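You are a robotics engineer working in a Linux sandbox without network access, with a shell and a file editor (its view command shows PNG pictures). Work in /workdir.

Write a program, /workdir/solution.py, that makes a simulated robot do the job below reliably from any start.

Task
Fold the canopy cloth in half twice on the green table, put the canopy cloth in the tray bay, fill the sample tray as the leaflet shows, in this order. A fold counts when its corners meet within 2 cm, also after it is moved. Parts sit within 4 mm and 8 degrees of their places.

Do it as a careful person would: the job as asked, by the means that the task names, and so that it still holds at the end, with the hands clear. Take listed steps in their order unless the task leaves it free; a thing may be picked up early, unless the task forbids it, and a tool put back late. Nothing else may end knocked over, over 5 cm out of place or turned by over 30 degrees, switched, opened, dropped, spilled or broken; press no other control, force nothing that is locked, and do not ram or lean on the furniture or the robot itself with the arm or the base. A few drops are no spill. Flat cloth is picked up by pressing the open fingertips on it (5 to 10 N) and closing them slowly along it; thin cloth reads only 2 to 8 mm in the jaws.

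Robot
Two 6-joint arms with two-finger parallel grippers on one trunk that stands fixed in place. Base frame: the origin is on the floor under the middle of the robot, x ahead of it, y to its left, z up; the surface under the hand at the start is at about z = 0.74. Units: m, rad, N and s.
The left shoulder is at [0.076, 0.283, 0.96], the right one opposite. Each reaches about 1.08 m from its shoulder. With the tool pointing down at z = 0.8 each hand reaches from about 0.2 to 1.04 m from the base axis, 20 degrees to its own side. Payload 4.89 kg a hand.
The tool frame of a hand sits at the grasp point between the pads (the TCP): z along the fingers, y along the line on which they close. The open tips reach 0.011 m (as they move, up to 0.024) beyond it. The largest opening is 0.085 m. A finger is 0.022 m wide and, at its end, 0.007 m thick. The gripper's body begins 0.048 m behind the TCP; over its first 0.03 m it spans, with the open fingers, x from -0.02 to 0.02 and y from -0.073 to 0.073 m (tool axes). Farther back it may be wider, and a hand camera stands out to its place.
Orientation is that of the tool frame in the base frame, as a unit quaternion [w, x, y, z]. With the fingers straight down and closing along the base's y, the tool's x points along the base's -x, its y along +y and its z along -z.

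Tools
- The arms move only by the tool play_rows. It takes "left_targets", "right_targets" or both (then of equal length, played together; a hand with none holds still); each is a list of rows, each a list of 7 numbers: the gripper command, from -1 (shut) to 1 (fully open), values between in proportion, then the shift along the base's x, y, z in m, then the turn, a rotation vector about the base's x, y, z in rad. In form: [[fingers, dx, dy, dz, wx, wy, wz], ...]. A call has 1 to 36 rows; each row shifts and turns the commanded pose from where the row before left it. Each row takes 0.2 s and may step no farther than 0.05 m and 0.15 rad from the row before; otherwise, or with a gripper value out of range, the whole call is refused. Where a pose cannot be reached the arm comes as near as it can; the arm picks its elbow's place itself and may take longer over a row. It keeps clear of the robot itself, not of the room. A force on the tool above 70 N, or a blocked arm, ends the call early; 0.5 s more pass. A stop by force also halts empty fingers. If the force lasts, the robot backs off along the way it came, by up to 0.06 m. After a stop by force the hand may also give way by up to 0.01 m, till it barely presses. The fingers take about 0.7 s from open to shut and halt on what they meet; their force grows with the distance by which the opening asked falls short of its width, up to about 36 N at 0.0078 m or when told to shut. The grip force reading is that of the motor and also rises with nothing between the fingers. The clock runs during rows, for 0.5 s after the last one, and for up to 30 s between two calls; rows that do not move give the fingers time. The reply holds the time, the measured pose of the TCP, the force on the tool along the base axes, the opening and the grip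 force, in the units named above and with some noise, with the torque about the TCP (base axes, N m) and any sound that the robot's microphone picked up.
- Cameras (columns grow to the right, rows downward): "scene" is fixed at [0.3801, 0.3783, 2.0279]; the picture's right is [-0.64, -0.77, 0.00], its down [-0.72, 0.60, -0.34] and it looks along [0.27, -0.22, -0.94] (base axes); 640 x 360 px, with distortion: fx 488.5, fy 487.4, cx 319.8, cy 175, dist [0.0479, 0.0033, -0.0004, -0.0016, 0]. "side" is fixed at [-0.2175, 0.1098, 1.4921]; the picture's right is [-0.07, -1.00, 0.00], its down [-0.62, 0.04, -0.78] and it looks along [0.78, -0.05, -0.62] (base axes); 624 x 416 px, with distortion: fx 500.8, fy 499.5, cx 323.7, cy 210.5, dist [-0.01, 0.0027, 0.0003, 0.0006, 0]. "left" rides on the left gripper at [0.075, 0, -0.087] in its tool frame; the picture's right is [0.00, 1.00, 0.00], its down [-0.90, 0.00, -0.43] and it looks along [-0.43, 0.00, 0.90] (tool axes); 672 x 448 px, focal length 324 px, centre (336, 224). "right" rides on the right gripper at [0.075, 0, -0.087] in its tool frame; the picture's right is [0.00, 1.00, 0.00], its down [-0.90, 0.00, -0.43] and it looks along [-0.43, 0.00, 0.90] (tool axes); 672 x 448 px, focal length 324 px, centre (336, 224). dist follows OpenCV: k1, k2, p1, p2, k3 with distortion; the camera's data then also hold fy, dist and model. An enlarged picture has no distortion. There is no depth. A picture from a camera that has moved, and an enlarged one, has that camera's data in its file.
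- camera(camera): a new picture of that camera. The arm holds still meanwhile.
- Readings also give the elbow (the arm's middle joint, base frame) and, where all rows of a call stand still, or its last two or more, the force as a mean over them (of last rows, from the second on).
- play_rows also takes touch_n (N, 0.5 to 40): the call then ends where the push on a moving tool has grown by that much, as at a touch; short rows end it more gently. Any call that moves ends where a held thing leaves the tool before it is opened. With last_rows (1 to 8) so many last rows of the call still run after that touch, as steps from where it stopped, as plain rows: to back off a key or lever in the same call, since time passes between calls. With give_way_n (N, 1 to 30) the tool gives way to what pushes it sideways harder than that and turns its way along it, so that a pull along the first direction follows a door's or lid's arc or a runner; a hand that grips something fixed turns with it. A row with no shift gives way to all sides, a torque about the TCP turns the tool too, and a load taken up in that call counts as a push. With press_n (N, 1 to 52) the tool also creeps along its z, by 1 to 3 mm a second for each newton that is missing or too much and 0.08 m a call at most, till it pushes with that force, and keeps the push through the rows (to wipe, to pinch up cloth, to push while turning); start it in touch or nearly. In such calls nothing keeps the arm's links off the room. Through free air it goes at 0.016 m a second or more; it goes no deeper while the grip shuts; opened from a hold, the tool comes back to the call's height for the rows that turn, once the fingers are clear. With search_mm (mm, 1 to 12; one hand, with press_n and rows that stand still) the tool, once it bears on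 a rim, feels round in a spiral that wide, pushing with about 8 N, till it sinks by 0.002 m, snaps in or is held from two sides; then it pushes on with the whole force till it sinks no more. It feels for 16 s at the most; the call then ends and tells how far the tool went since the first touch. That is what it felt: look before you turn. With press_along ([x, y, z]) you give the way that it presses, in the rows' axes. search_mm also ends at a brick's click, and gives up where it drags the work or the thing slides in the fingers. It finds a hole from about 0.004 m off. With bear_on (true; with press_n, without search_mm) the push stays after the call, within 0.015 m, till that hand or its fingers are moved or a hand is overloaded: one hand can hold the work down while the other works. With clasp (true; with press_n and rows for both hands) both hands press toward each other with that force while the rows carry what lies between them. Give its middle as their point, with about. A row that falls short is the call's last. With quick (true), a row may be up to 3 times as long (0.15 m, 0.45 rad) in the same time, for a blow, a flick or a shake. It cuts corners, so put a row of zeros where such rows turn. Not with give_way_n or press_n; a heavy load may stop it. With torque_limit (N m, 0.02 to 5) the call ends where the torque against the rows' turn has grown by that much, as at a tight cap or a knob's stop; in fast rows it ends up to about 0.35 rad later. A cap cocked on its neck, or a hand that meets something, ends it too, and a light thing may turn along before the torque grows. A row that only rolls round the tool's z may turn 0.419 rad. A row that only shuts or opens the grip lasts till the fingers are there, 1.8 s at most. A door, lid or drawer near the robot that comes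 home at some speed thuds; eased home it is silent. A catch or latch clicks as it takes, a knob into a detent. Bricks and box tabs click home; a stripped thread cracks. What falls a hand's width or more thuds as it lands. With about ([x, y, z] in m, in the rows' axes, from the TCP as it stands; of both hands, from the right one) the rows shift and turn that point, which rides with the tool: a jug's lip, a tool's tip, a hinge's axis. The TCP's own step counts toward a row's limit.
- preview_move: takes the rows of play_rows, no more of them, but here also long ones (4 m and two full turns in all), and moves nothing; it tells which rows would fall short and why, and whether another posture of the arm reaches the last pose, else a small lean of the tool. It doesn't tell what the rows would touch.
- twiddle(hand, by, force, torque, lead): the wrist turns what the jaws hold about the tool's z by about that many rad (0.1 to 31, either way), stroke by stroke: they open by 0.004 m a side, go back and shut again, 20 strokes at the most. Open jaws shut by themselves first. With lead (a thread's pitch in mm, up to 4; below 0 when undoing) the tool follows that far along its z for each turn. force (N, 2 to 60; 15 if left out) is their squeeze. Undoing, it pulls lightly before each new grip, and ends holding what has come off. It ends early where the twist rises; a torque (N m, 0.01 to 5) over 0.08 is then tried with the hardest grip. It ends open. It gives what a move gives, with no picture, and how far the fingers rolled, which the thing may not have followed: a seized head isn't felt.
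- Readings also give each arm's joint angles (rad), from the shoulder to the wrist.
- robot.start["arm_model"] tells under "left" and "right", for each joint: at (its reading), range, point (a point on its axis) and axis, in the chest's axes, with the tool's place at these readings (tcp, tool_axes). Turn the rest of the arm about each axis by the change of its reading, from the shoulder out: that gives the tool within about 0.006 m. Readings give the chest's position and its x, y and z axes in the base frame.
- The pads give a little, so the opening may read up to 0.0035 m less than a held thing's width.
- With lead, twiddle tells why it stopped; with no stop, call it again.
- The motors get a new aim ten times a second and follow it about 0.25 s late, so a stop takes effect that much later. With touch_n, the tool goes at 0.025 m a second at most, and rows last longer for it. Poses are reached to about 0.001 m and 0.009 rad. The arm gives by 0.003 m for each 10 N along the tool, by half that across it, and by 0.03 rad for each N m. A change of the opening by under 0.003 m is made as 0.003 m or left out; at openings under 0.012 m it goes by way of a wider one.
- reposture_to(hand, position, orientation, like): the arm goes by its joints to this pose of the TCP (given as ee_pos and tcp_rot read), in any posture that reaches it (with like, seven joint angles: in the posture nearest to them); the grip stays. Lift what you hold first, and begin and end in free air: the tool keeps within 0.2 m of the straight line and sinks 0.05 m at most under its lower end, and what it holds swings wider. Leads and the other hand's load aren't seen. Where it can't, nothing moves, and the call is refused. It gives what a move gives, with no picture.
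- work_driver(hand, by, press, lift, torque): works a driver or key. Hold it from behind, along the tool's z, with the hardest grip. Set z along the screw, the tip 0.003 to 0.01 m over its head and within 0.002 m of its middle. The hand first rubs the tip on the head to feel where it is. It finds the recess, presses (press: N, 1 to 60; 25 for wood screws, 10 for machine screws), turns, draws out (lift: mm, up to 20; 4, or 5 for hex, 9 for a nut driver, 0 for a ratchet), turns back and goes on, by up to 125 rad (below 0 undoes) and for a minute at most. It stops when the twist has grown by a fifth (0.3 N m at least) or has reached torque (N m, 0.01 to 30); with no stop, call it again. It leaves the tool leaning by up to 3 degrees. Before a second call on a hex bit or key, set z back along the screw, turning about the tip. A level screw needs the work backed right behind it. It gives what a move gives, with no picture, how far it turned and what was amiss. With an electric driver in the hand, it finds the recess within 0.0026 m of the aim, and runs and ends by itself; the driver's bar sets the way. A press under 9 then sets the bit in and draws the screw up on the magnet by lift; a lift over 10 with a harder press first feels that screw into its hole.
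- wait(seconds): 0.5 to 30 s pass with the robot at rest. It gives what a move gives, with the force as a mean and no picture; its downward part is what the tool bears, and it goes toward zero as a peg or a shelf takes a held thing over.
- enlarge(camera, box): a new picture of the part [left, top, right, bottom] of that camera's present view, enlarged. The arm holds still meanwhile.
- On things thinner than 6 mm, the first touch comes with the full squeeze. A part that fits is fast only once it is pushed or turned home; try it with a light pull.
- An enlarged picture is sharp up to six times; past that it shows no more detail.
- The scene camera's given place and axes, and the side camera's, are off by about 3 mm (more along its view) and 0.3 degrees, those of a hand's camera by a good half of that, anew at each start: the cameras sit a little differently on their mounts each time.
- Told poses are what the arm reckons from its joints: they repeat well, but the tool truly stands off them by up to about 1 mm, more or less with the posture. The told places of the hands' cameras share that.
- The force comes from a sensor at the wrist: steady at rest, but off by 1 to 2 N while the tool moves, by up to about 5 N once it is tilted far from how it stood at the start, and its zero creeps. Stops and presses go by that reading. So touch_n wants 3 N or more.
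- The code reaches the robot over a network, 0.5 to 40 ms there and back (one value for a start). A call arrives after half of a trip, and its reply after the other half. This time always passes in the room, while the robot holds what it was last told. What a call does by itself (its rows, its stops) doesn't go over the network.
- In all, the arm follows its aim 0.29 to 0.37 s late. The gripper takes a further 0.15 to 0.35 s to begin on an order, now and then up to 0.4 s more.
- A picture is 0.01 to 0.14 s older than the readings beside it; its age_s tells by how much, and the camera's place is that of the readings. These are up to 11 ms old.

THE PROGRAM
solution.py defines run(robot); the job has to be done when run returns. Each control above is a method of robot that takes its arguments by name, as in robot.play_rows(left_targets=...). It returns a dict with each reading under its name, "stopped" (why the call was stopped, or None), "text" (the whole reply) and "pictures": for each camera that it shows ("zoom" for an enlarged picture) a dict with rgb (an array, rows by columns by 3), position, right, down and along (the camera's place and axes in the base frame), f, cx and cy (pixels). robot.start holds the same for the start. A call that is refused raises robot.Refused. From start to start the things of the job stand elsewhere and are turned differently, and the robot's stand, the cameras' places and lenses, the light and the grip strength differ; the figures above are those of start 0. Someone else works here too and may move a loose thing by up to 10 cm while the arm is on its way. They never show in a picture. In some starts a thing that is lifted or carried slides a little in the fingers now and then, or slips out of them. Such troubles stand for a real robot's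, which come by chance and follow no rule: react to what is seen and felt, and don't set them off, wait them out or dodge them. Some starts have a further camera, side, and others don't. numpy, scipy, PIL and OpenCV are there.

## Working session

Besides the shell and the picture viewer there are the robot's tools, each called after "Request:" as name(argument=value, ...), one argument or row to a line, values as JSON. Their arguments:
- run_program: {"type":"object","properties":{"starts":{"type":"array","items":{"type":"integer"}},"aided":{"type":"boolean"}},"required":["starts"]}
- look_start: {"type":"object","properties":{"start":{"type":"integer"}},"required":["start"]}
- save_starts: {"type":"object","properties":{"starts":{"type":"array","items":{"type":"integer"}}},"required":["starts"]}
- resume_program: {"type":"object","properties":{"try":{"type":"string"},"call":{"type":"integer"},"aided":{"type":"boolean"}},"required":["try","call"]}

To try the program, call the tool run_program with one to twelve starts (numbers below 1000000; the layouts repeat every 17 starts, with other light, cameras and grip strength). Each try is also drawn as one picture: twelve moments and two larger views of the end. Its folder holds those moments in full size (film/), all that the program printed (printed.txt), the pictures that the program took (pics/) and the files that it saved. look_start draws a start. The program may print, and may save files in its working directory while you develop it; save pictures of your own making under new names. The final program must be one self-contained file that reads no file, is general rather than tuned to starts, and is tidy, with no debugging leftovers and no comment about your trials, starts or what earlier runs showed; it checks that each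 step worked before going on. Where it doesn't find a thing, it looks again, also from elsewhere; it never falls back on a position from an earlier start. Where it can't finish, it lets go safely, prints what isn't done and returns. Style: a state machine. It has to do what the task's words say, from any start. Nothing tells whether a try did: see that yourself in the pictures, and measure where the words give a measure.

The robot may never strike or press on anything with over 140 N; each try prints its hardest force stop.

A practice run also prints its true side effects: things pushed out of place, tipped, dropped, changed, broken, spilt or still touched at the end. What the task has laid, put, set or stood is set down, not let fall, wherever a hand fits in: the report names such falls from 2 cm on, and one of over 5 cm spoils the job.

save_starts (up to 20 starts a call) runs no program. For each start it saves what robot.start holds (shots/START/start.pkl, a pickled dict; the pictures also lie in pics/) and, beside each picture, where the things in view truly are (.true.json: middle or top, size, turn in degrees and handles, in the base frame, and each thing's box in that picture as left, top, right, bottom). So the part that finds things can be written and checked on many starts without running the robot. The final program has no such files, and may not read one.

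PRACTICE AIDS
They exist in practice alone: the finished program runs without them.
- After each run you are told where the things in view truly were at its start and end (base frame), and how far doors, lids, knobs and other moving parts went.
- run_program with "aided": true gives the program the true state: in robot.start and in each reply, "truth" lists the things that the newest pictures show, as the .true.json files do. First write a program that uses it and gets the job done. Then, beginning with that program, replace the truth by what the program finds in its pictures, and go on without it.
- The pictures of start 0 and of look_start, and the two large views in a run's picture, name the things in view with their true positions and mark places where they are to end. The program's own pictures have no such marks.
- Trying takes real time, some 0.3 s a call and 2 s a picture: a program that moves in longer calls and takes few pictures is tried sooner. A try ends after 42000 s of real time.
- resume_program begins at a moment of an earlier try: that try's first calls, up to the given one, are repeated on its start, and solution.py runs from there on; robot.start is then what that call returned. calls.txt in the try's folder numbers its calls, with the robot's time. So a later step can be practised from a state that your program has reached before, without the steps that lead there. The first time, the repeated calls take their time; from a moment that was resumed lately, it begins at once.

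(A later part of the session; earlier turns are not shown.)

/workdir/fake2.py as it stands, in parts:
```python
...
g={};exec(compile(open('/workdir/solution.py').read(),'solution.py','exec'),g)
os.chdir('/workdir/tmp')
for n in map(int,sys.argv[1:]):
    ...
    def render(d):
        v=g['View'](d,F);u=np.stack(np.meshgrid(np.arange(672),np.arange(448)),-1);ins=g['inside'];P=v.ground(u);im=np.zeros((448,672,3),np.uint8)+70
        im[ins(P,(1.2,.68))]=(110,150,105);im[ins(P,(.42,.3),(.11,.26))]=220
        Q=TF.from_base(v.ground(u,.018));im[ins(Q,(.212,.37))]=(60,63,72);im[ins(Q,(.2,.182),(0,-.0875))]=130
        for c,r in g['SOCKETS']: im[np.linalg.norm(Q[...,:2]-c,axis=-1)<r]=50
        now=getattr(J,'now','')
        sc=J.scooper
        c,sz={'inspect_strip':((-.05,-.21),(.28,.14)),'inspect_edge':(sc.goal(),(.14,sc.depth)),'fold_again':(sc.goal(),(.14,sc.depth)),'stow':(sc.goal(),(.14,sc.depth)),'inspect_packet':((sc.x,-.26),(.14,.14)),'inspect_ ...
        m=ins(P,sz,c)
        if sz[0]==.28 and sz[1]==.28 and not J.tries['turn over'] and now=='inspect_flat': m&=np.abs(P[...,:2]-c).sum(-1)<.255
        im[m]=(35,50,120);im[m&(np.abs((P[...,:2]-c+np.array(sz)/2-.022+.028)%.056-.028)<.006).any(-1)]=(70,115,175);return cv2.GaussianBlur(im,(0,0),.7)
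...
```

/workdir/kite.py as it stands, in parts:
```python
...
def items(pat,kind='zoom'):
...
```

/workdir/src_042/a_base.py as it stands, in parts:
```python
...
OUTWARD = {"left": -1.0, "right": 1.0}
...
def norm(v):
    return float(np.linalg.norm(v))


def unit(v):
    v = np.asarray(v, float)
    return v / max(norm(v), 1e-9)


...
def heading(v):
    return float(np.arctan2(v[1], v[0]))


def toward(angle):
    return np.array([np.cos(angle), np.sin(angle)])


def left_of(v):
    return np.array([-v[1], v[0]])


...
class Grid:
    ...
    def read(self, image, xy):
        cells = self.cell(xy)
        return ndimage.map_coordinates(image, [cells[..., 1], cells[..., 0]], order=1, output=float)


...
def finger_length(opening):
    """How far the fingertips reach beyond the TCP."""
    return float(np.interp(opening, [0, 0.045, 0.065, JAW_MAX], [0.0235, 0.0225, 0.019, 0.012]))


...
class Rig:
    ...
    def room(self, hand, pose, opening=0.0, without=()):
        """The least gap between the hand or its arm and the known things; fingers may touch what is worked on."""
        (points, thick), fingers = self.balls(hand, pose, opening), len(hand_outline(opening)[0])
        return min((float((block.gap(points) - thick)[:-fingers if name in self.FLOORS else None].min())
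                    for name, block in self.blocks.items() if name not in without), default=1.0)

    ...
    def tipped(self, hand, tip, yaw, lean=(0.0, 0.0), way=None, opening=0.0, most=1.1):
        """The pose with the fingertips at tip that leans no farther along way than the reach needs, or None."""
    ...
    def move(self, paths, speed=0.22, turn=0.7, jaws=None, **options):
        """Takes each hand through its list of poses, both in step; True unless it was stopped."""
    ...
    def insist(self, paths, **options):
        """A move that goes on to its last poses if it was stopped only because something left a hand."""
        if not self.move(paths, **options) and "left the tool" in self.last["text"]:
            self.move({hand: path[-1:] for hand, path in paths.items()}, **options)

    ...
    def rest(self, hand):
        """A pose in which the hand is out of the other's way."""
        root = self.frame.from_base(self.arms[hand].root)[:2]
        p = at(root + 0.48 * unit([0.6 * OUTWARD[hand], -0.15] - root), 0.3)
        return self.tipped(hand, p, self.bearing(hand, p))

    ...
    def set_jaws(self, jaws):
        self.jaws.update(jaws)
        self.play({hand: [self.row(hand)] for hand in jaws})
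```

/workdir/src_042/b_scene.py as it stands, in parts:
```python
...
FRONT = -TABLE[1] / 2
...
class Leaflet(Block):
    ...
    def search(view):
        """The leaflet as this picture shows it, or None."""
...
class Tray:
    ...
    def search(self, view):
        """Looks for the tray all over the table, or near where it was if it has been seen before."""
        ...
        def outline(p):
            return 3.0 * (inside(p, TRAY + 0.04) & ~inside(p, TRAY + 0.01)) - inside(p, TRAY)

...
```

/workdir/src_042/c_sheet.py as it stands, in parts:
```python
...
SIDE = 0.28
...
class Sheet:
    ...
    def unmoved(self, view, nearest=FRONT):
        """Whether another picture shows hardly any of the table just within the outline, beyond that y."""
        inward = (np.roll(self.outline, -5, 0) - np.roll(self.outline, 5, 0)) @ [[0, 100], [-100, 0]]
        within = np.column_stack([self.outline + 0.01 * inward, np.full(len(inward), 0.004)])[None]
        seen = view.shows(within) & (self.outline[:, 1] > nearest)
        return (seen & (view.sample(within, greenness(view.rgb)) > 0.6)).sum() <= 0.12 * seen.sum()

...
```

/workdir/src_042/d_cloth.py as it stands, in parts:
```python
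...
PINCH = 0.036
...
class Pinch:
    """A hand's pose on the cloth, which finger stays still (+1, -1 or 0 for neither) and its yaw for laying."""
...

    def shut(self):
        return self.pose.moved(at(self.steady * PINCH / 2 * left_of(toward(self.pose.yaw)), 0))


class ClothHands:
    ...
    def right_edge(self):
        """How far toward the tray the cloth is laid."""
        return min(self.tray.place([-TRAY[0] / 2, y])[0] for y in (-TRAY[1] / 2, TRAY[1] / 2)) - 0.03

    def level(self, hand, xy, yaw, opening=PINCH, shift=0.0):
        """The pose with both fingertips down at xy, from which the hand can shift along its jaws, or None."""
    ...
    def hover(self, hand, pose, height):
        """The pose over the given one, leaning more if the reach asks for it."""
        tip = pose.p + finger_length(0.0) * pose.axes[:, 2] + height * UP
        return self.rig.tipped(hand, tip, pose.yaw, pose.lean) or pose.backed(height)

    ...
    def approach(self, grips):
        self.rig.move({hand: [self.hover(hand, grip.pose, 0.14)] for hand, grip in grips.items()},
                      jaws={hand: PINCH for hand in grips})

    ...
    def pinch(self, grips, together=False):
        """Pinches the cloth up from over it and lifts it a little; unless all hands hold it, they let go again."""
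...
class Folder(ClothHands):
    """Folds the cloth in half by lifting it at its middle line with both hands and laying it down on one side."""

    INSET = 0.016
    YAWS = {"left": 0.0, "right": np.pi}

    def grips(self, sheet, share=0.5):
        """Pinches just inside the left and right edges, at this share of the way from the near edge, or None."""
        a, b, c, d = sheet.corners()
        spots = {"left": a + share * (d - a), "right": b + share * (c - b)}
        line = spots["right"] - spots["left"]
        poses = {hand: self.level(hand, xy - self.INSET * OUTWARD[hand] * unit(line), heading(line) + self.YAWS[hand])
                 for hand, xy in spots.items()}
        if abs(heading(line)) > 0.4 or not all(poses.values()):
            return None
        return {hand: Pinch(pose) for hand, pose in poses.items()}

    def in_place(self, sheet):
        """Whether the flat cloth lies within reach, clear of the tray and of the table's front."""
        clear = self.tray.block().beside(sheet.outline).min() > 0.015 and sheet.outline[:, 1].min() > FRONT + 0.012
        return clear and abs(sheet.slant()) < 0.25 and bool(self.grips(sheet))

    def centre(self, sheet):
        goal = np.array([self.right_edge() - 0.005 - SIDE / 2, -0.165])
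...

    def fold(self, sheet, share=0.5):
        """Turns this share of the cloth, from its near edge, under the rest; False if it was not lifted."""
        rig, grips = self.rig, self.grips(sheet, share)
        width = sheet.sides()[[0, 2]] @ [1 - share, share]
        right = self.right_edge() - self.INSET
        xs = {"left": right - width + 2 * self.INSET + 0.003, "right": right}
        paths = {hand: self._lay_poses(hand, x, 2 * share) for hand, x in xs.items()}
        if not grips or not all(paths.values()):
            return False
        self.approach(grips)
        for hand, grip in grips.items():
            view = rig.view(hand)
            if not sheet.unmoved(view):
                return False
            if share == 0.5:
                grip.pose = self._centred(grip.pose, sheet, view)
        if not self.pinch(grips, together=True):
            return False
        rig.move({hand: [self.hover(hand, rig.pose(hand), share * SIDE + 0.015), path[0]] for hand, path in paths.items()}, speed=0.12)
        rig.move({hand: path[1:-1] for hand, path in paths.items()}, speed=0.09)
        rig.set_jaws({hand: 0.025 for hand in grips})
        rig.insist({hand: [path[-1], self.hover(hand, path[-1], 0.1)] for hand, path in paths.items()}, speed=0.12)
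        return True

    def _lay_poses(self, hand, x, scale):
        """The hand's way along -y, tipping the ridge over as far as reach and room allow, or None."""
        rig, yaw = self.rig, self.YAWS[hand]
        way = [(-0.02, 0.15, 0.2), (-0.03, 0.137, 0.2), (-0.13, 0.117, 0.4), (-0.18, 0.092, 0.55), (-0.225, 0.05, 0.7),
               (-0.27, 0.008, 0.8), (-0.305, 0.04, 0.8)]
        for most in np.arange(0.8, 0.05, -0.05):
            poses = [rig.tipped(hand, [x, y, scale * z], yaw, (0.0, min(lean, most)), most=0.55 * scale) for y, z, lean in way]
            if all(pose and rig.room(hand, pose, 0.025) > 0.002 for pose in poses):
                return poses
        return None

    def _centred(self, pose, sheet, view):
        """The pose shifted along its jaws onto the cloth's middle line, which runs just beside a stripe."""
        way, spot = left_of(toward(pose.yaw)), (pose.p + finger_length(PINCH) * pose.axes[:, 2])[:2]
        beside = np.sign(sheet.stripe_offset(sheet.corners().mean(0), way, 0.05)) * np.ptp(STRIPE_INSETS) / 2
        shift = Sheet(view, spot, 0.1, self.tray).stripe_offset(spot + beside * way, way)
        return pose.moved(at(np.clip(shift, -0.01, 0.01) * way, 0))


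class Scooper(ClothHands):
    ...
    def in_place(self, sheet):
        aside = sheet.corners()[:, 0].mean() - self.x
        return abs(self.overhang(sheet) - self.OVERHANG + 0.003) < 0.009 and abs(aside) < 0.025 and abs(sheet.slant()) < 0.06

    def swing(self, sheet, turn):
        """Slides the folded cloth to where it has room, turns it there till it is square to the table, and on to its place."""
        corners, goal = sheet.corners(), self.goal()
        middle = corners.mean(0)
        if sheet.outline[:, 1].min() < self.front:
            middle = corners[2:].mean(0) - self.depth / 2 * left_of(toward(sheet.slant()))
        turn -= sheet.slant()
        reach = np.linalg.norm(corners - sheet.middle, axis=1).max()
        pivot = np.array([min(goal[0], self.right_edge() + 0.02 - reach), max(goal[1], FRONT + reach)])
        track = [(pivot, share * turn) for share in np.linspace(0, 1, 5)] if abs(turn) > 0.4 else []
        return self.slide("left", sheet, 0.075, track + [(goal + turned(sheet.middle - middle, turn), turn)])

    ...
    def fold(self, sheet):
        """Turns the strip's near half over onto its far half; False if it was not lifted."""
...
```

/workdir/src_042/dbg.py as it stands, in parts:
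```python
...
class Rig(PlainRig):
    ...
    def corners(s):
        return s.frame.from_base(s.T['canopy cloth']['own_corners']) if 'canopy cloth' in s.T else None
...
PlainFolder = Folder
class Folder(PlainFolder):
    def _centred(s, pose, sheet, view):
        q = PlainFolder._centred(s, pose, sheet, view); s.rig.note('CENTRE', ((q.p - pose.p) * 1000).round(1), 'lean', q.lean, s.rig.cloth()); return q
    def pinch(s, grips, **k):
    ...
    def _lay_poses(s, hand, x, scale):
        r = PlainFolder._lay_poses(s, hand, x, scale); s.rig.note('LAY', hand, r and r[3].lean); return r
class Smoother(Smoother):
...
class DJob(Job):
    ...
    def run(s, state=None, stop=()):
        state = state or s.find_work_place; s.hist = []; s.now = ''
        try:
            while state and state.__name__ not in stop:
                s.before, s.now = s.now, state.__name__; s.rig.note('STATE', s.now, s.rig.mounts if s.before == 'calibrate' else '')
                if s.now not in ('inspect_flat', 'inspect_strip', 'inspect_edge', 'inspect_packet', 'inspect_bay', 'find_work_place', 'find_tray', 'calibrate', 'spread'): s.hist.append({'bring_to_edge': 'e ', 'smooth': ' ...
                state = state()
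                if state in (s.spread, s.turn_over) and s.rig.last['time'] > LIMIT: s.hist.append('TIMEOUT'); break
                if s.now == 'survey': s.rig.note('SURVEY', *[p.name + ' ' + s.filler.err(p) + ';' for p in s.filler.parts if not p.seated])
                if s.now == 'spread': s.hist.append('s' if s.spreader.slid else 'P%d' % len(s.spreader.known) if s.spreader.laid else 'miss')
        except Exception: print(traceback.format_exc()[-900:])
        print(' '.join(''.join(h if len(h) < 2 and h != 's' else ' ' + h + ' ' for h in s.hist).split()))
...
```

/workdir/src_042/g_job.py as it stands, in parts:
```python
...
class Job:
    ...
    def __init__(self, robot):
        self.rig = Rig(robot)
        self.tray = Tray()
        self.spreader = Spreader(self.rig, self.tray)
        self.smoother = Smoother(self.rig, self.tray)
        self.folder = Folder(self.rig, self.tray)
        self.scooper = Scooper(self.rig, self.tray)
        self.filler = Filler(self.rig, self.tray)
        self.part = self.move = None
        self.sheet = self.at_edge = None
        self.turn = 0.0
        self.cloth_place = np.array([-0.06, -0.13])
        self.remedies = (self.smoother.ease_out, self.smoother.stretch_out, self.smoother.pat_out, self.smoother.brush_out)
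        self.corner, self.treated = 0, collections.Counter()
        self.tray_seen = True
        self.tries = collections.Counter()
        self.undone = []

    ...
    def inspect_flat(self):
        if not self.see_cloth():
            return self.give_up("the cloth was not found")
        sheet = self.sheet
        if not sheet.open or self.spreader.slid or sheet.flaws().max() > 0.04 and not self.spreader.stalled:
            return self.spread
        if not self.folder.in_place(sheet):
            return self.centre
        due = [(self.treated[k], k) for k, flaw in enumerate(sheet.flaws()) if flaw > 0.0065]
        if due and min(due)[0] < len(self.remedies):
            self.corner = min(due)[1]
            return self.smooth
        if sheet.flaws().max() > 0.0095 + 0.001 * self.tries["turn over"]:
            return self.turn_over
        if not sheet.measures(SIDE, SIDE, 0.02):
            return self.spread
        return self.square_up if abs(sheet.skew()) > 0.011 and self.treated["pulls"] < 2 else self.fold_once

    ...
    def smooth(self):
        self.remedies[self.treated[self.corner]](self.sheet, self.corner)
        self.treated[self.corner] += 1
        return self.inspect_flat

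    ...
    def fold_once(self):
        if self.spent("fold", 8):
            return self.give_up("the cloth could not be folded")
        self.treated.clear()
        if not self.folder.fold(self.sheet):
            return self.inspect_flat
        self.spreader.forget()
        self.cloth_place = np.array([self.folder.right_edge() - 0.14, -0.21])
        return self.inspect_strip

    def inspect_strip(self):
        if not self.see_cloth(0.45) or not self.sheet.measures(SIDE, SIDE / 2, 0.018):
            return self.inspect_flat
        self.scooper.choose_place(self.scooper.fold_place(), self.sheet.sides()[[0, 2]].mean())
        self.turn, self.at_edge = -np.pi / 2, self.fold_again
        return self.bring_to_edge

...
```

View /workdir/tmp/a.png

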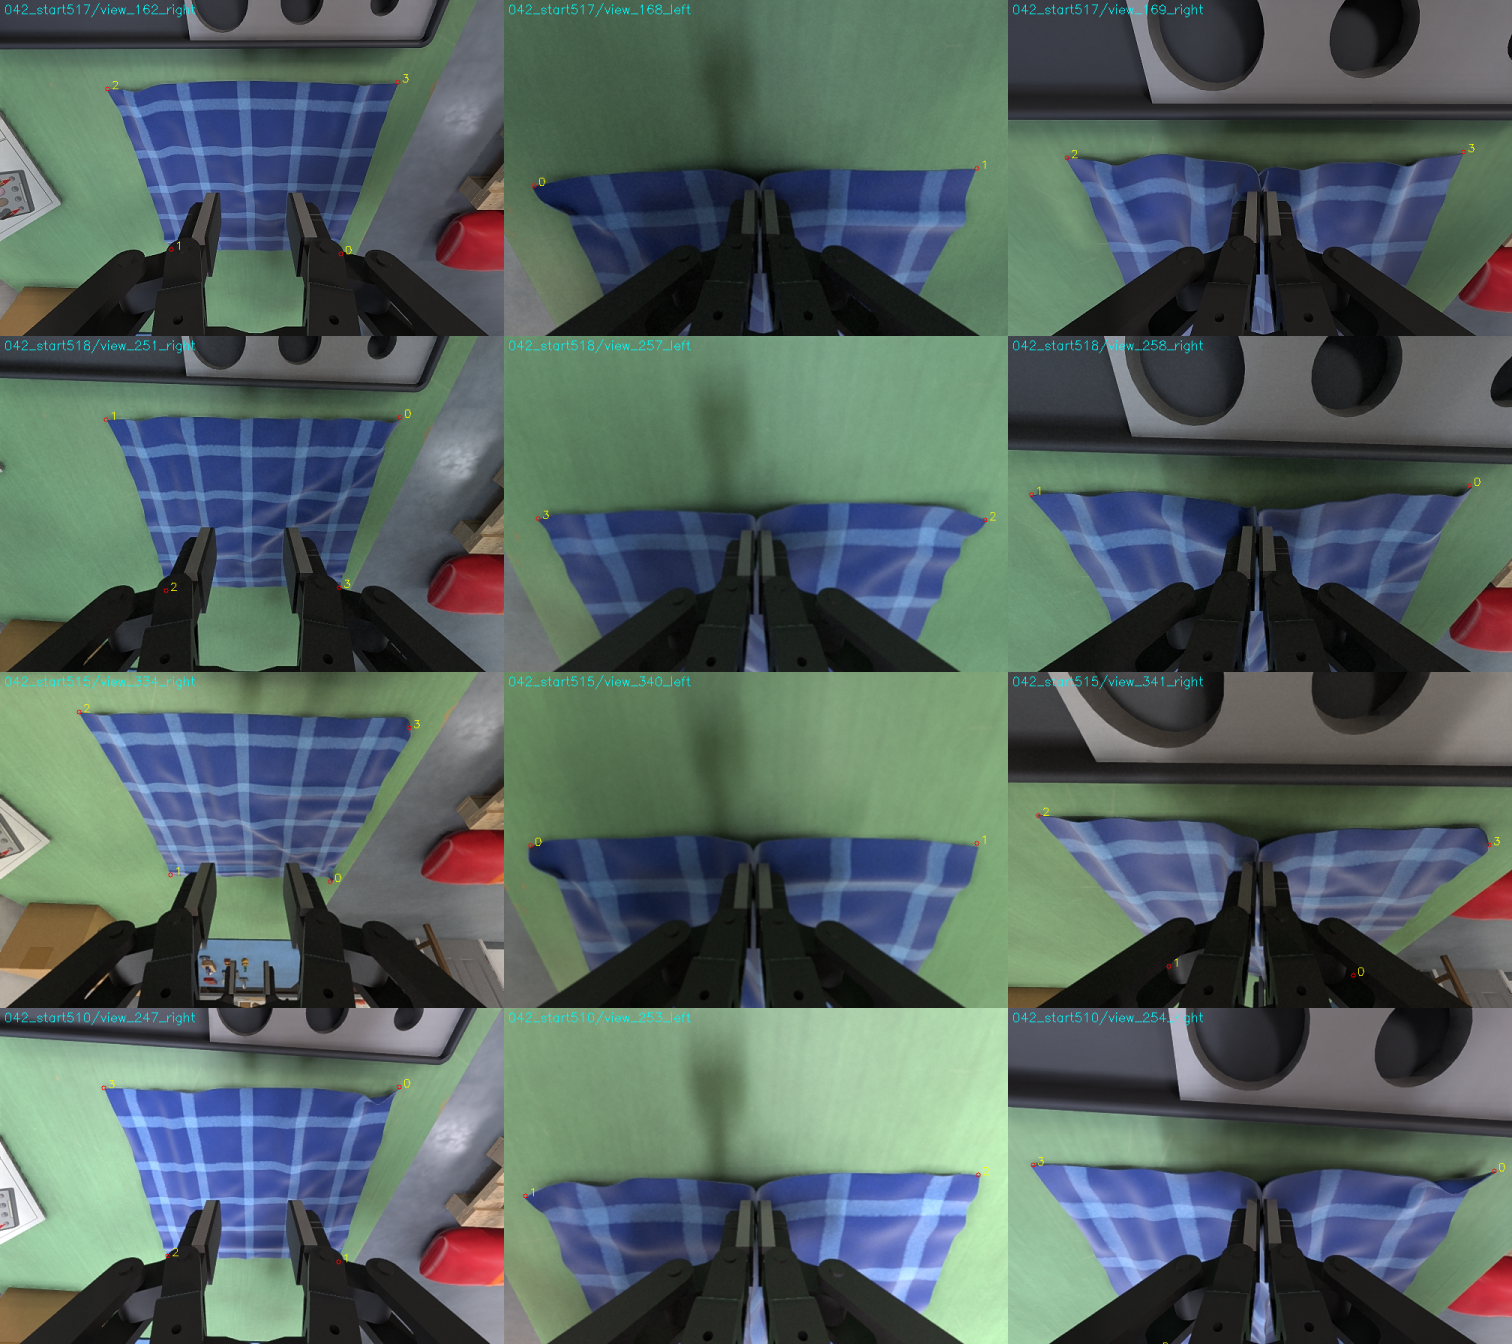

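```bash
cd /workdir && cat > f1b.py <<'E'
import sys,re,ast,glob,numpy as np
g=lambda l:np.array(ast.literal_eval(l[l.index('[['):l.index(']]')+2]),float)
O=[]
for f in sorted(glob.glob('runs/%s/notes.txt'%sys.argv[1])):
    P=re.split('STATE (?:fold_once|turn_over)',open(f).read())
    for a,b in zip(P,P[1:]):
        L=b.split('STATE')[0].split('\n');p=[l for l in L if 'PINCHED' in l]
        if not p: continue
        C=g([l for l in a.split('\n') if 'SNAP' in l][-1]);o=np.argsort(np.arctan2(*(C-C.mean(0))[:,1::-1].T));C=C[o,:2];Q=g(p[0])[o,:2];T={};W={}
        for l in L[:L.index(p[0])]:
            if 'press_n' in l:
                for m in re.findall(r" ([lr]) \[(.*?)\] F\[.*?\] w([\d.]+)",l):
                    if m[0] not in T: T[m[0]]=np.array(m[1].split(),float);W[m[0]]=m[2]
        lean=[np.linalg.norm(np.array(re.search(r'lean \[(.*?)\]',l)[1].split(),float)) for l in L if 'CENTRE' in l][:2]
        D=Q-C;s=(T['r'][1]-C[1,1])/(C[2,1]-C[1,1]);ins=(C[1]+s*(C[2]-C[1]))[0]-T['r'][0]
        O.append('%.2f z%d in%2d s%5.1f w%s R%3d%3d L%3d%3d %s'%(lean[1] if lean else 9,T['r'][2],ins,s*20,W['r'],D[1,1],-D[2,1],D[0,1],-D[3,1],f[5:8]+f[14:17]))
O.sort();h=(len(O)+1)//2
for i in range(h): print('  | '.join(O[i::h]))
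E
python f1b.py '0[34]*'
```

```text
0.00 z1 in13 s  9.7 w2.0 R 19 17 L 17 13 031215  | 0.20 z4 in22 s 10.0 w2.0 R 13 16 L 14  9 031204
0.00 z1 in13 s 10.1 w1.5 R 15 14 L 16 12 037317  | 0.20 z5 in20 s  9.9 w2.0 R 12 13 L 14 13 037314
0.00 z1 in20 s  9.7 w1.5 R 14 13 L 14 15 031206  | 0.24 z4 in18 s  9.8 w1.7 R 24 14 L 13 19 037311
0.00 z1 in21 s  9.2 w1.9 R 14 26 L 14 13 031210  | 0.24 z5 in17 s 10.0 w0.0 R 18  9 L 13  9 042526
0.00 z2 in 7 s  9.9 w8.0 R 16 22 L 15 14 035215  | 0.24 z5 in21 s 10.0 w1.9 R 14 13 L 15 13 042526
0.00 z2 in 8 s 10.0 w1.6 R 13 12 L 15 11 039410  | 0.28 z4 in16 s 10.0 w1.9 R 12 12 L 15 14 039417
0.00 z2 in10 s 10.0 w1.9 R 13 14 L 15 11 039414  | 0.28 z5 in17 s 10.0 w2.0 R 11 10 L 14 13 039424
0.00 z2 in12 s 10.1 w2.0 R 17 10 L 15 14 036215  | 0.36 z5 in18 s 10.1 w1.6 R 16 23 L 14 11 031209
0.00 z2 in13 s 10.1 w1.9 R 14 13 L 14 11 031216  | 0.36 z5 in22 s 10.0 w1.8 R 12 13 L 14 13 042513
0.00 z2 in15 s  9.4 w2.0 R 14 15 L 14 13 037319  | 0.36 z6 in13 s  9.9 w1.9 R 12 13 L 15 12 039413
0.00 z2 in15 s  9.9 w2.0 R 13 13 L 15 13 037316  | 0.40 z6 in16 s  9.8 w2.0 R 16 25 L 12 12 042515
0.00 z2 in15 s 10.0 w1.5 R 13 15 L 14 14 042514  | 9.00 z1 in 6 s 12.5 w1.9 R 14 14 L 17  8 039414
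0.00 z2 in16 s 10.1 w1.9 R 13 15 L 15  6 039412  | 9.00 z2 in 2 s 12.8 w1.9 R 15 11 L 12 12 039414
0.00 z2 in16 s 10.1 w1.9 R 15 14 L 15 11 042516  | 9.00 z2 in 3 s 12.6 w1.9 R 12  9 L 19 20 039420
0.00 z2 in17 s 10.1 w2.0 R 12  9 L 15 14 042512  | 9.00 z2 in10 s 12.5 w1.9 R 12 13 L 14 11 039414
0.00 z2 in19 s 10.0 w1.6 R 12 11 L 12 13 031208  | 9.00 z2 in11 s 12.8 w1.9 R 15 11 L 10 11 039420
0.00 z3 in11 s 10.0 w1.6 R 14 13 L 14  6 042523  | 9.00 z2 in18 s 12.7 w1.9 R 15 11 L 13 15 042516
0.00 z3 in12 s 10.1 w2.0 R 14 16 L 15 14 042521  | 9.00 z3 in 0 s 13.2 w1.6 R 17  9 L 14 14 042523
0.08 z3 in15 s 10.0 w2.0 R 26 13 L 16 13 037315  | 9.00 z3 in10 s 12.6 w1.6 R 16 15 L 21 20 042523
0.12 z2 in16 s  9.9 w1.7 R 14 24 L 14 13 031213  | 9.00 z3 in11 s 12.9 w1.6 R 13  6 L 17 23 039418
0.12 z3 in13 s  9.9 w1.6 R 16 12 L 15 11 039422  | 9.00 z4 in13 s 12.4 w2.0 R 28 18 L 12 13 039424
0.12 z3 in14 s 10.0 w1.9 R 14 28 L 21 11 039409  | 9.00 z4 in14 s 12.3 w5.1 R 17 14 L 13 16 042517
0.12 z3 in14 s 10.1 w2.1 R 15 13 L 13 14 031219  | 9.00 z4 in14 s 12.7 w1.7 R 16 15 L 20 22 039417
0.12 z3 in18 s  9.2 w1.9 R 21 16 L 15 14 037322  | 9.00 z4 in15 s 12.7 w1.7 R 13 14 L 13 -3 039417
0.12 z3 in19 s 10.1 w1.9 R 16 24 L 17 13 031207  | 9.00 z4 in16 s 12.5 w5.2 R 16 18 L  8 10 039424
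0.16 z3 in14 s  9.9 w2.1 R 11 13 L 15 17 039423  | 9.00 z4 in16 s 12.6 w2.0 R  7  5 L  9  9 039424
0.16 z3 in15 s 10.1 w1.9 R 29 29 L 16 13 042517  | 9.00 z4 in17 s 13.3 w2.2 R 13  3 L 18 11 042511
0.16 z3 in19 s  9.8 w2.1 R 14 14 L 14 13 031205  | 9.00 z4 in19 s 12.7 w1.6 R 14 15 L 14 13 039418
0.16 z3 in19 s  9.8 w2.2 R 15 15 L 13 14 042511  | 9.00 z4 in28 s 12.8 w8.4 R 12  7 L 16 14 039408
0.16 z4 in13 s  9.9 w4.8 R 13 12 L 13 16 037309  | 9.00 z6 in11 s 13.8 w2.0 R 28 15 L 12 14 042515
0.16 z4 in17 s  9.9 w1.9 R 15 13 L 14 14 037313  | 9.00 z6 in15 s 12.8 w1.9 R 13 11 L 13 12 042526
0.16 z4 in18 s  9.6 w4.4 R 13 13 L 14 10 039408  | 9.00 z7 in18 s 12.7 w2.0 R 13 15 L 12 16 042521
0.16 z4 in18 s 10.0 w3.6 R 24 14 L 15 14 042518  | 9.00 z7 in19 s 13.0 w1.9 R 12 15 L 23 21 039413
0.20 z4 in22 s  9.7 w2.0 R 13 12 L 14 14 042510  | 9.00 z7 in20 s 12.0 w1.9 R  7 13 L 13 10 039413
```

```bash
cd /workdir && python - <<'E'
p='src/d_cloth.py';s=open(p).read()
a=s.index('    def grips(self, sheet, share=0.5):');b=s.index('    def in_place(self, sheet):\n        """Whether the flat')
s=s[:a]+'''    def grips(self, sheet, share=0.5):
        """Pinches just inside the left and right edges, at this share of the way from the near edge, or None."""
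        a, b, c, d = sheet.corners()
        spots = {"left": a + share * (d - a), "right": b + share * (c - b)}
        line, grips = spots["right"] - spots["left"], {}
        for hand, xy in spots.items():
            # A leaning fingertip bears on its outer edge only, so it goes farther in.
            for inset in (0.016, 0.025):
                pose = self.level(hand, xy - inset * OUTWARD[hand] * unit(line), heading(line) + self.YAWS[hand])
                if pose is None or abs(heading(line)) > 0.4:
                    return None
                if not pose.lean.any():
                    break
            grips[hand] = Pinch(pose)
        return grips

'''+s[b:]
a=s.index('    def fold(self, sheet, share=0.5):');b=s.index('    def _centred')
s=s[:a]+'''    def fold(self, sheet, share=0.5):
        """Turns the far half under the near one, or a larger share of the near part under the rest.

        False if the cloth was not lifted.
        """
        rig, grips = self.rig, self.grips(sheet, share)
        if not grips:
            return False
        spots = {hand: grip.spot() for hand, grip in grips.items()}
        right = self.right_edge() - sheet.grid.read(sheet.depth, [spots["right"]])[0]
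        xs = {"left": right - norm(spots["right"] - spots["left"]) + 0.003, "right": right}
        paths = {hand: self._lay_poses(hand, x, share) for hand, x in xs.items()}
        if not all(paths.values()):
            return False
        self.approach(grips)
        for hand, grip in grips.items():
            view = rig.view(hand)
            if not sheet.unmoved(view):
                return False
            if share == 0.5:
                grip.pose = self._centred(grip, sheet, view)
        if not self.pinch(grips, together=True):
            return False
        rig.move({hand: [self.hover(hand, rig.pose(hand), share * SIDE + 0.015), path[0]] for hand, path in paths.items()}, speed=0.12)
        rig.move({hand: path[1:-1] for hand, path in paths.items()}, speed=0.09)
        rig.set_jaws({hand: 0.025 for hand in grips})
        rig.insist({hand: [path[-1], self.hover(hand, path[-1], 0.1)] for hand, path in paths.items()}, speed=0.12)
        return True

    def _lay_poses(self, hand, x, share):
        """The hand's way along y, tipping the ridge over as far as reach and room allow, or None."""
        rig, yaw = self.rig, self.YAWS[hand]
        end, back = (-0.185, -1.0) if share == 0.5 else (-0.27, 1.0)
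        for most in np.arange(0.8, 0.05, -0.05):
            poses = [rig.tipped(hand, [x, end + back * y, 2 * share * z], yaw, (0.0, back * min(lean, most)), most=0.8)
                     for y, z, lean in self.LAY]
            if all(pose and rig.room(hand, pose, 0.025) > 0.002 for pose in poses):
                return poses
        return None

'''+s[b:]
s=s.replace('''    INSET = 0.016
    YAWS = {"left": 0.0, "right": np.pi}
''','''    YAWS = {"left": 0.0, "right": np.pi}
    LAY = [(0.235, 0.15, 0.2), (0.225, 0.135, 0.2), (0.14, 0.117, 0.4), (0.09, 0.092, 0.55), (0.045, 0.05, 0.7),
           (0.0, 0.008, 0.8), (-0.035, 0.04, 0.8)]
''')
s=s.replace('''    def _centred(self, pose, sheet, view):
        """The pose shifted along its jaws onto the cloth's middle line, which runs just beside a stripe."""
        way, spot = left_of(toward(pose.yaw)), (pose.p + finger_length(PINCH) * pose.axes[:, 2])[:2]
''','''    def _centred(self, grip, sheet, view):
        """The pose shifted along its jaws onto the cloth's middle line, which runs just beside a stripe."""
        pose, spot = grip.pose, grip.spot()
        way = left_of(toward(pose.yaw))
''')
s=s.replace('''    def shut(self):''','''    def spot(self):
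        return (self.pose.p + finger_length(PINCH) * self.pose.axes[:, 2])[:2]

    def shut(self):''')
open(p,'w').write(s)
p='src/g_job.py';s=open(p).read()
s=s.replace("self.turn, self.at_edge = -np.pi / 2, self.fold_again","self.turn, self.at_edge = np.pi / 2, self.fold_again")
s=s.replace("""(self.smoother.ease_out, self.smoother.stretch_out, self.smoother.pat_out, self.smoother.brush_out)""",
"""((self.smoother.ease_out, 0.0065), (self.smoother.stretch_out, 0.0085),
                         (self.smoother.brush_out, 0.0095), (self.smoother.pat_out, 0.0065))""")
s=s.replace("""        due = [(self.treated[k], k) for k, flaw in enumerate(sheet.flaws()) if flaw > 0.0065]
        if due and min(due)[0] < len(self.remedies):
            self.corner = min(due)[1]
            return self.smooth
""","""        self.due = [(step, k) for step, (_, least) in enumerate(self.remedies)
                    for k, flaw in enumerate(flaws) if step >= self.treated[k] and flaw > least]
        if self.due:
            return self.smooth
""")
s=s.replace("""        if not sheet.open or self.spreader.slid or sheet.flaws().max() > 0.04 and not self.spreader.stalled:
            return self.spread
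""","""        if not sheet.open or self.spreader.slid:
            return self.spread
        flaws = sheet.flaws()
        if flaws.max() > 0.04 and not self.spreader.stalled:
            return self.spread
""")
s=s.replace("if sheet.flaws().max() > 0.0095 +","if flaws.max() > 0.0095 +")
s=s.replace("""        self.remedies[self.treated[self.corner]](self.sheet, self.corner)
        self.treated[self.corner] += 1
""","""        step, corner = self.due[0]
        self.remedies[step][0](self.sheet, corner)
        self.treated[corner] = step + 1
""")
s=s.replace("self.corner, self.treated = 0, collections.Counter()","self.due, self.treated = [], collections.Counter()")
open(p,'w').write(s)
p='src/dbg.py';s=open(p).read()
s=s.replace("'erob'[s.treated[s.corner] % 4] + str(s.corner)","s.due and 'erbo'[s.due[0][0]] + str(s.due[0][1])")
s=s.replace("""    def _centred(s, pose, sheet, view):
        q = PlainFolder._centred(s, pose, sheet, view);""","""    def _centred(s, grip, sheet, view):
        pose = grip.pose; q = PlainFolder._centred(s, grip, sheet, view);""")
s=s.replace("r and r[3].lean)","r and [p.lean for p in r[3:]])")
open(p,'w').write(s)
E
./build.sh a_base.py b_scene.py c_sheet.py d_cloth.py e_parts.py f_fill.py g_job.py dbg.py x_cloth.py
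sed -i 's/and not J.tries\[.turn over.\] and now/and FLAW and not J.tries["turn over"] and now/; s/^os.chdir/FLAW=os.environ.get("FLAW");os.chdir/' fake2.py
for n in 0 5 2 4 6; do timeout 500 python fake2.py $n 2>&1 | tail -8 | cut -c1-300; grep -E "LAY|CENTRE" tmp/notes.txt | sed 's/array//g'; done
```

```text
start 0
0.66 s 0.66 s 0.99/1,1,0,1 P2 0.99/2,1,0,1 fold_once 0.49 e 0.49 fold_again 0.25 e 0.24 stow 0.25 0.25
229 s 140 calls {'tray': [0.12, -0.31]}
55 93 LAY left [([ 0.  , -0.55]), ([-0.198, -0.564]), ([-0.351, -0.535]), ([-0.436, -0.448])]
55 93 LAY right [([-0.239, -0.534]), ([-0.238, -0.672]), ([-0.316, -0.748]), ([-0.353, -0.729])]
57 96 CENTRE [0.  0.3 0. ] lean [0. 0.] 
58 96 CENTRE [0.  0.1 0. ] lean [-0.2  0. ] 
start 5
   unreachable spread left [-0.163 -0.047  0.038] [ 0.979  1.85  -0.92 ]
   unreachable spread right [ 0.079 -0.06   0.038] [0.979 2.124 0.202]
   unreachable spread left [-0.163 -0.047  0.029] [ 0.979  1.863 -0.92 ]
   unreachable spread right [ 0.079 -0.06   0.03 ] [0.979 2.135 0.202]
   unreachable spread right [ 0.078 -0.078  0.05 ] [0.978 2.116 0.183]
0.66 s 0.66 s 0.99/2,1,1,2 P2 0.99/2,2,1,1 fold_once 0.49 e 0.49 fold_again 0.25 e 0.24 stow 0.25 0.25
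230 s 140 calls {'tray': [0.12, -0.31]}
55 93 LAY left [([ 0.  , -0.55]), ([-0.174, -0.601]), ([-0.338, -0.587]), ([-0.43 , -0.508])]
55 93 LAY right [([-0.44 , -0.544]), ([-0.479, -0.672]), ([-0.517, -0.696]), ([-0.515, -0.678])]
57 97 CENTRE [0.  0.5 0. ] lean [0. 0.] 
58 97 CENTRE [0.  0.1 0. ] lean [-0.4  0. ] 
start 2
0.66 s 0.66 s 0.99/2,2,0,2 P2 0.99/2,1,0,1 fold_once 0.50 e 0.49 fold_again 0.24 e 0.24 stow 0.25 0.25
241 s 143 calls {'tray': [0.12, -0.3]}
57 100 LAY left [([ 0.  , -0.55]), ([ 0. , -0.7]), ([ 0.001, -0.72 ]), ([ 0.002, -0.56 ])]
57 100 LAY right [([ 0.  , -0.55]), ([-0.103, -0.483]), ([-0.18 , -0.399]), ([-0.221, -0.285])]
59 104 CENTRE [0.  0.4 0. ] lean [0. 0.] 
60 104 CENTRE [0.  0.2 0. ] lean [0. 0.] 
start 4
0.66 s 0.66 s 0.99/2,1,1,1 P2 0.99/2,2,1,1 fold_once 0.50 e 0.49 fold_again 0.24 e 0.24 stow 0.25 0.25
239 s 143 calls {'tray': [0.12, -0.3]}
57 100 LAY left [([ 0.  , -0.55]), ([ 0. , -0.7]), ([-0.003, -0.76 ]), ([-0.012, -0.6  ])]
57 100 LAY right [([-0.04 , -0.481]), ([-0.154, -0.419]), ([-0.238, -0.338]), ([-0.283, -0.226])]
59 103 CENTRE [0.  0.4 0. ] lean [0. 0.] 
60 103 CENTRE [0.  0.2 0. ] lean [0. 0.] 
start 6
0.66 s 0.66 s 0.99/2,1,1,1 P2 0.99/1,1,0,1 fold_once 0.49 e 0.49 fold_again 0.25 e 0.24 stow 0.25 0.25
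243 s 144 calls {'tray': [0.12, -0.31]}
57 100 LAY left [([ 0.  , -0.55]), ([ 0. , -0.7]), ([ 0.013, -0.64 ]), ([ 0.021, -0.521])]
57 100 LAY right [([ 0.  , -0.55]), ([-0.06 , -0.552]), ([-0.141, -0.426]), ([-0.177, -0.311])]
59 104 CENTRE [0.  0.2 0. ] lean [0. 0.] 
60 104 CENTRE [0.  0.4 0. ] lean [0. 0.] 
```

```bash
cd /workdir && python - <<'E'
p='src/d_cloth.py';s=open(p).read()
s=s.replace("(-0.185, -1.0) if share","(-0.205, -1.0) if share")
s=s.replace("[x, end + back * y, 2 * share * z]","[x, max(end + back * y, FRONT - 0.04), 2 * share * z]")
s=s.replace("        if sheet.outline[:, 1].min() < self.front:\n","        if not turn and sheet.outline[:, 1].min() < self.front:\n")
open(p,'w').write(s)
p='src/g_job.py';s=open(p).read()
s=s.replace("self.folder.right_edge() - 0.14, -0.21]","self.folder.right_edge() - 0.14, -0.26]")
open(p,'w').write(s)
E
cat > src/x_cloth.py <<'E'
def run(robot):
    DJob(robot).run(stop=("survey",))
E
./build.sh a_base.py b_scene.py c_sheet.py d_cloth.py e_parts.py f_fill.py g_job.py dbg.py x_cloth.py
sed -i 's/((-.05,-.21),(.28,.14))/((-.05,-.26),(.28,.14))/' fake2.py
for n in 0 5 2 4 6; do timeout 500 python fake2.py $n 2>&1 | grep -v spread | cut -c1-300; grep -E "LAY" tmp/notes.txt | sed 's/array//g'; done; FLAW=1 python fake2.py 5 | tail -2
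```

```text
start 0
0.66 s 0.66 s 0.99/1,1,0,1 P2 0.99/2,1,0,1 fold_once 0.49 e 0.49 fold_again 0.25 e 0.24 stow 0.25 0.25
228 s 140 calls {'tray': [0.12, -0.31]}
55 93 LAY left [([ 0.  , -0.55]), ([-0.134, -0.612]), ([-0.292, -0.589]), ([-0.379, -0.506])]
55 93 LAY right [([-0.24 , -0.539]), ([-0.239, -0.677]), ([-0.277, -0.76 ]), ([-0.315, -0.743])]
start 5
0.66 s 0.66 s 0.99/2,1,1,2 P2 0.99/2,2,1,1 fold_once 0.49 e 0.49 fold_again 0.25 e 0.24 stow 0.25 0.25
229 s 140 calls {'tray': [0.12, -0.31]}
55 93 LAY left [([ 0.  , -0.55]), ([-0.106, -0.643]), ([-0.274, -0.635]), ([-0.369, -0.56 ])]
55 93 LAY right [([-0.44 , -0.553]), ([-0.48 , -0.682]), ([-0.478, -0.66 ]), ([-0.477, -0.643])]
start 2
0.66 s 0.66 s 0.99/2,2,0,2 P2 0.99/2,1,0,1 fold_once 0.50 e 0.49 fold_again 0.24 e 0.24 stow 0.25 0.25
241 s 143 calls {'tray': [0.12, -0.3]}
57 100 LAY left [([ 0.  , -0.55]), ([ 0. , -0.7]), ([ 0. , -0.8]), ([ 0.001, -0.64 ])]
57 100 LAY right [([ 0.  , -0.55]), ([-0.071, -0.556]), ([-0.151, -0.473]), ([-0.193, -0.361])]
start 4
0.66 s 0.66 s 0.99/2,1,1,1 P2 0.99/2,2,1,1 fold_once 0.50 e 0.49 fold_again 0.24 e 0.24 stow 0.25 0.25
240 s 143 calls {'tray': [0.12, -0.3]}
57 100 LAY left [([ 0.  , -0.55]), ([ 0. , -0.7]), ([ 0. , -0.8]), ([-0.008, -0.68 ])]
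57 100 LAY right [([ 0.  , -0.55]), ([-0.118, -0.491]), ([-0.206, -0.411]), ([-0.253, -0.3  ])]
start 6
0.66 s 0.66 s 0.99/2,1,1,1 P2 0.99/1,1,0,1 fold_once 0.49 e 0.49 fold_again 0.25 e 0.24 stow 0.25 0.25
243 s 144 calls {'tray': [0.12, -0.31]}
57 100 LAY left [([ 0.  , -0.55]), ([ 0. , -0.7]), ([ 0.006, -0.72 ]), ([ 0.015, -0.601])]
57 100 LAY right [([ 0.  , -0.55]), ([-0.031, -0.626]), ([-0.116, -0.502]), ([-0.153, -0.387])]
0.66 s 0.66 s 0.98/18,17,17,17 P2 0.98/18,17,17,17 e0 0.98/18,17,16,17 e1 0.98/18,17,16,17 e2 0.98/18,17,16,17 e3 0.98/18,17,16,17 r0 0.98/18,17,16,17 r1 0.98/18,17,16,17 r2 0.98/18,17,16,17 r3 0.98/18,17,16,17 b0 0.98/18,17,16,17 b1 0.98/18,17,16,17 b2 0.98/18,17,16,17 b3 0.98/18,17,16,17 o0 0.98/18,17,16,17 o1 0.98/18,17,16,17 o2 0.98/18,17,16,17 o3 0.98/18,17,16,17 FLIP 0.99/2,2,1,2 P2 0.99/2,2,1,1 fold_once 0.49 e 0.49 fold_again 0.25 e 0.24 stow 0.25 0.25
469 s 276 calls {'tray': [0.12, -0.31]}
```

```bash
cd /workdir && python - <<'E'
p='src/d_cloth.py';s=open(p).read()
a=s.index('    LAY = [(0.235');b=s.index('    def grips(self, sheet, share')
s=s[:a]+'''    # Ways of (y, z, lean). Laid from over the table's front, the corners that tend to curl up end inside the packet.
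    HALVING = [(-0.4, 0.15, -0.2), (-0.395, 0.11, -0.2), (-0.34, 0.095, -0.4), (-0.295, 0.08, -0.55), (-0.25, 0.048, -0.7),
               (-0.205, 0.008, -0.8), (-0.17, 0.04, -0.8)]
    TURNING = [(-0.02, 0.192, 0.2), (-0.03, 0.175, 0.2), (-0.13, 0.15, 0.4), (-0.18, 0.118, 0.55), (-0.225, 0.064, 0.7),
               (-0.27, 0.01, 0.8), (-0.305, 0.05, 0.8)]

'''+s[b:]
a=s.index('    def _lay_poses(self, hand, x, share)');b=s.index('            if all(pose and rig.room(hand, pose, 0.025)')
s=s[:a]+'''    def _lay_poses(self, hand, x, way):
        """The hand's poses on that way, tipping the ridge over as far as reach and room allow, or None."""
        rig, yaw = self.rig, self.YAWS[hand]
        for most in np.arange(0.8, 0.05, -0.05):
            poses = [rig.tipped(hand, [x, y, z], yaw, (0.0, np.clip(lean, -most, most)), most=0.8) for y, z, lean in way]
'''+s[b:]
s=s.replace("self._lay_poses(hand, x, share) for","self._lay_poses(hand, x, self.HALVING if share == 0.5 else self.TURNING) for")
open(p,'w').write(s)
E
./build.sh a_base.py b_scene.py c_sheet.py d_cloth.py e_parts.py f_fill.py g_job.py dbg.py x_cloth.py
for n in 0 5 4; do timeout 500 python fake2.py $n 2>&1 | grep -v spread | cut -c1-300; grep -E "LAY" tmp/notes.txt | sed 's/array//g'; done; FLAW=1 python fake2.py 5 | tail -2 | cut -c400-
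```

```text
start 0
0.66 s 0.66 s 0.99/1,1,0,1 P2 0.99/2,1,0,1 fold_once 0.49 e 0.49 fold_again 0.25 e 0.24 stow 0.25 0.25
229 s 140 calls {'tray': [0.12, -0.31]}
55 93 LAY left [([ 0.  , -0.55]), ([-0.134, -0.612]), ([-0.292, -0.589]), ([-0.379, -0.506])]
55 93 LAY right [([-0.24 , -0.539]), ([-0.239, -0.677]), ([-0.277, -0.76 ]), ([-0.315, -0.743])]
start 5
0.66 s 0.66 s 0.99/2,1,1,2 P2 0.99/2,2,1,1 fold_once 0.49 e 0.49 fold_again 0.25 e 0.24 stow 0.25 0.25
230 s 140 calls {'tray': [0.12, -0.31]}
55 93 LAY left [([ 0.  , -0.55]), ([-0.106, -0.643]), ([-0.274, -0.635]), ([-0.369, -0.56 ])]
55 93 LAY right [([-0.44 , -0.553]), ([-0.48 , -0.682]), ([-0.478, -0.66 ]), ([-0.477, -0.643])]
start 4
0.66 s 0.66 s 0.99/2,1,1,1 P2 0.99/2,2,1,1 fold_once 0.50 e 0.49 fold_again 0.24 e 0.24 stow 0.25 0.25
240 s 143 calls {'tray': [0.12, -0.3]}
57 100 LAY left [([ 0.  , -0.55]), ([ 0. , -0.7]), ([ 0. , -0.8]), ([-0.008, -0.68 ])]
57 100 LAY right [([ 0.  , -0.55]), ([-0.118, -0.491]), ([-0.206, -0.411]), ([-0.253, -0.3  ])]
2,1,1 fold_once 0.49 e 0.49 fold_again 0.25 e 0.24 stow 0.25 0.25
```

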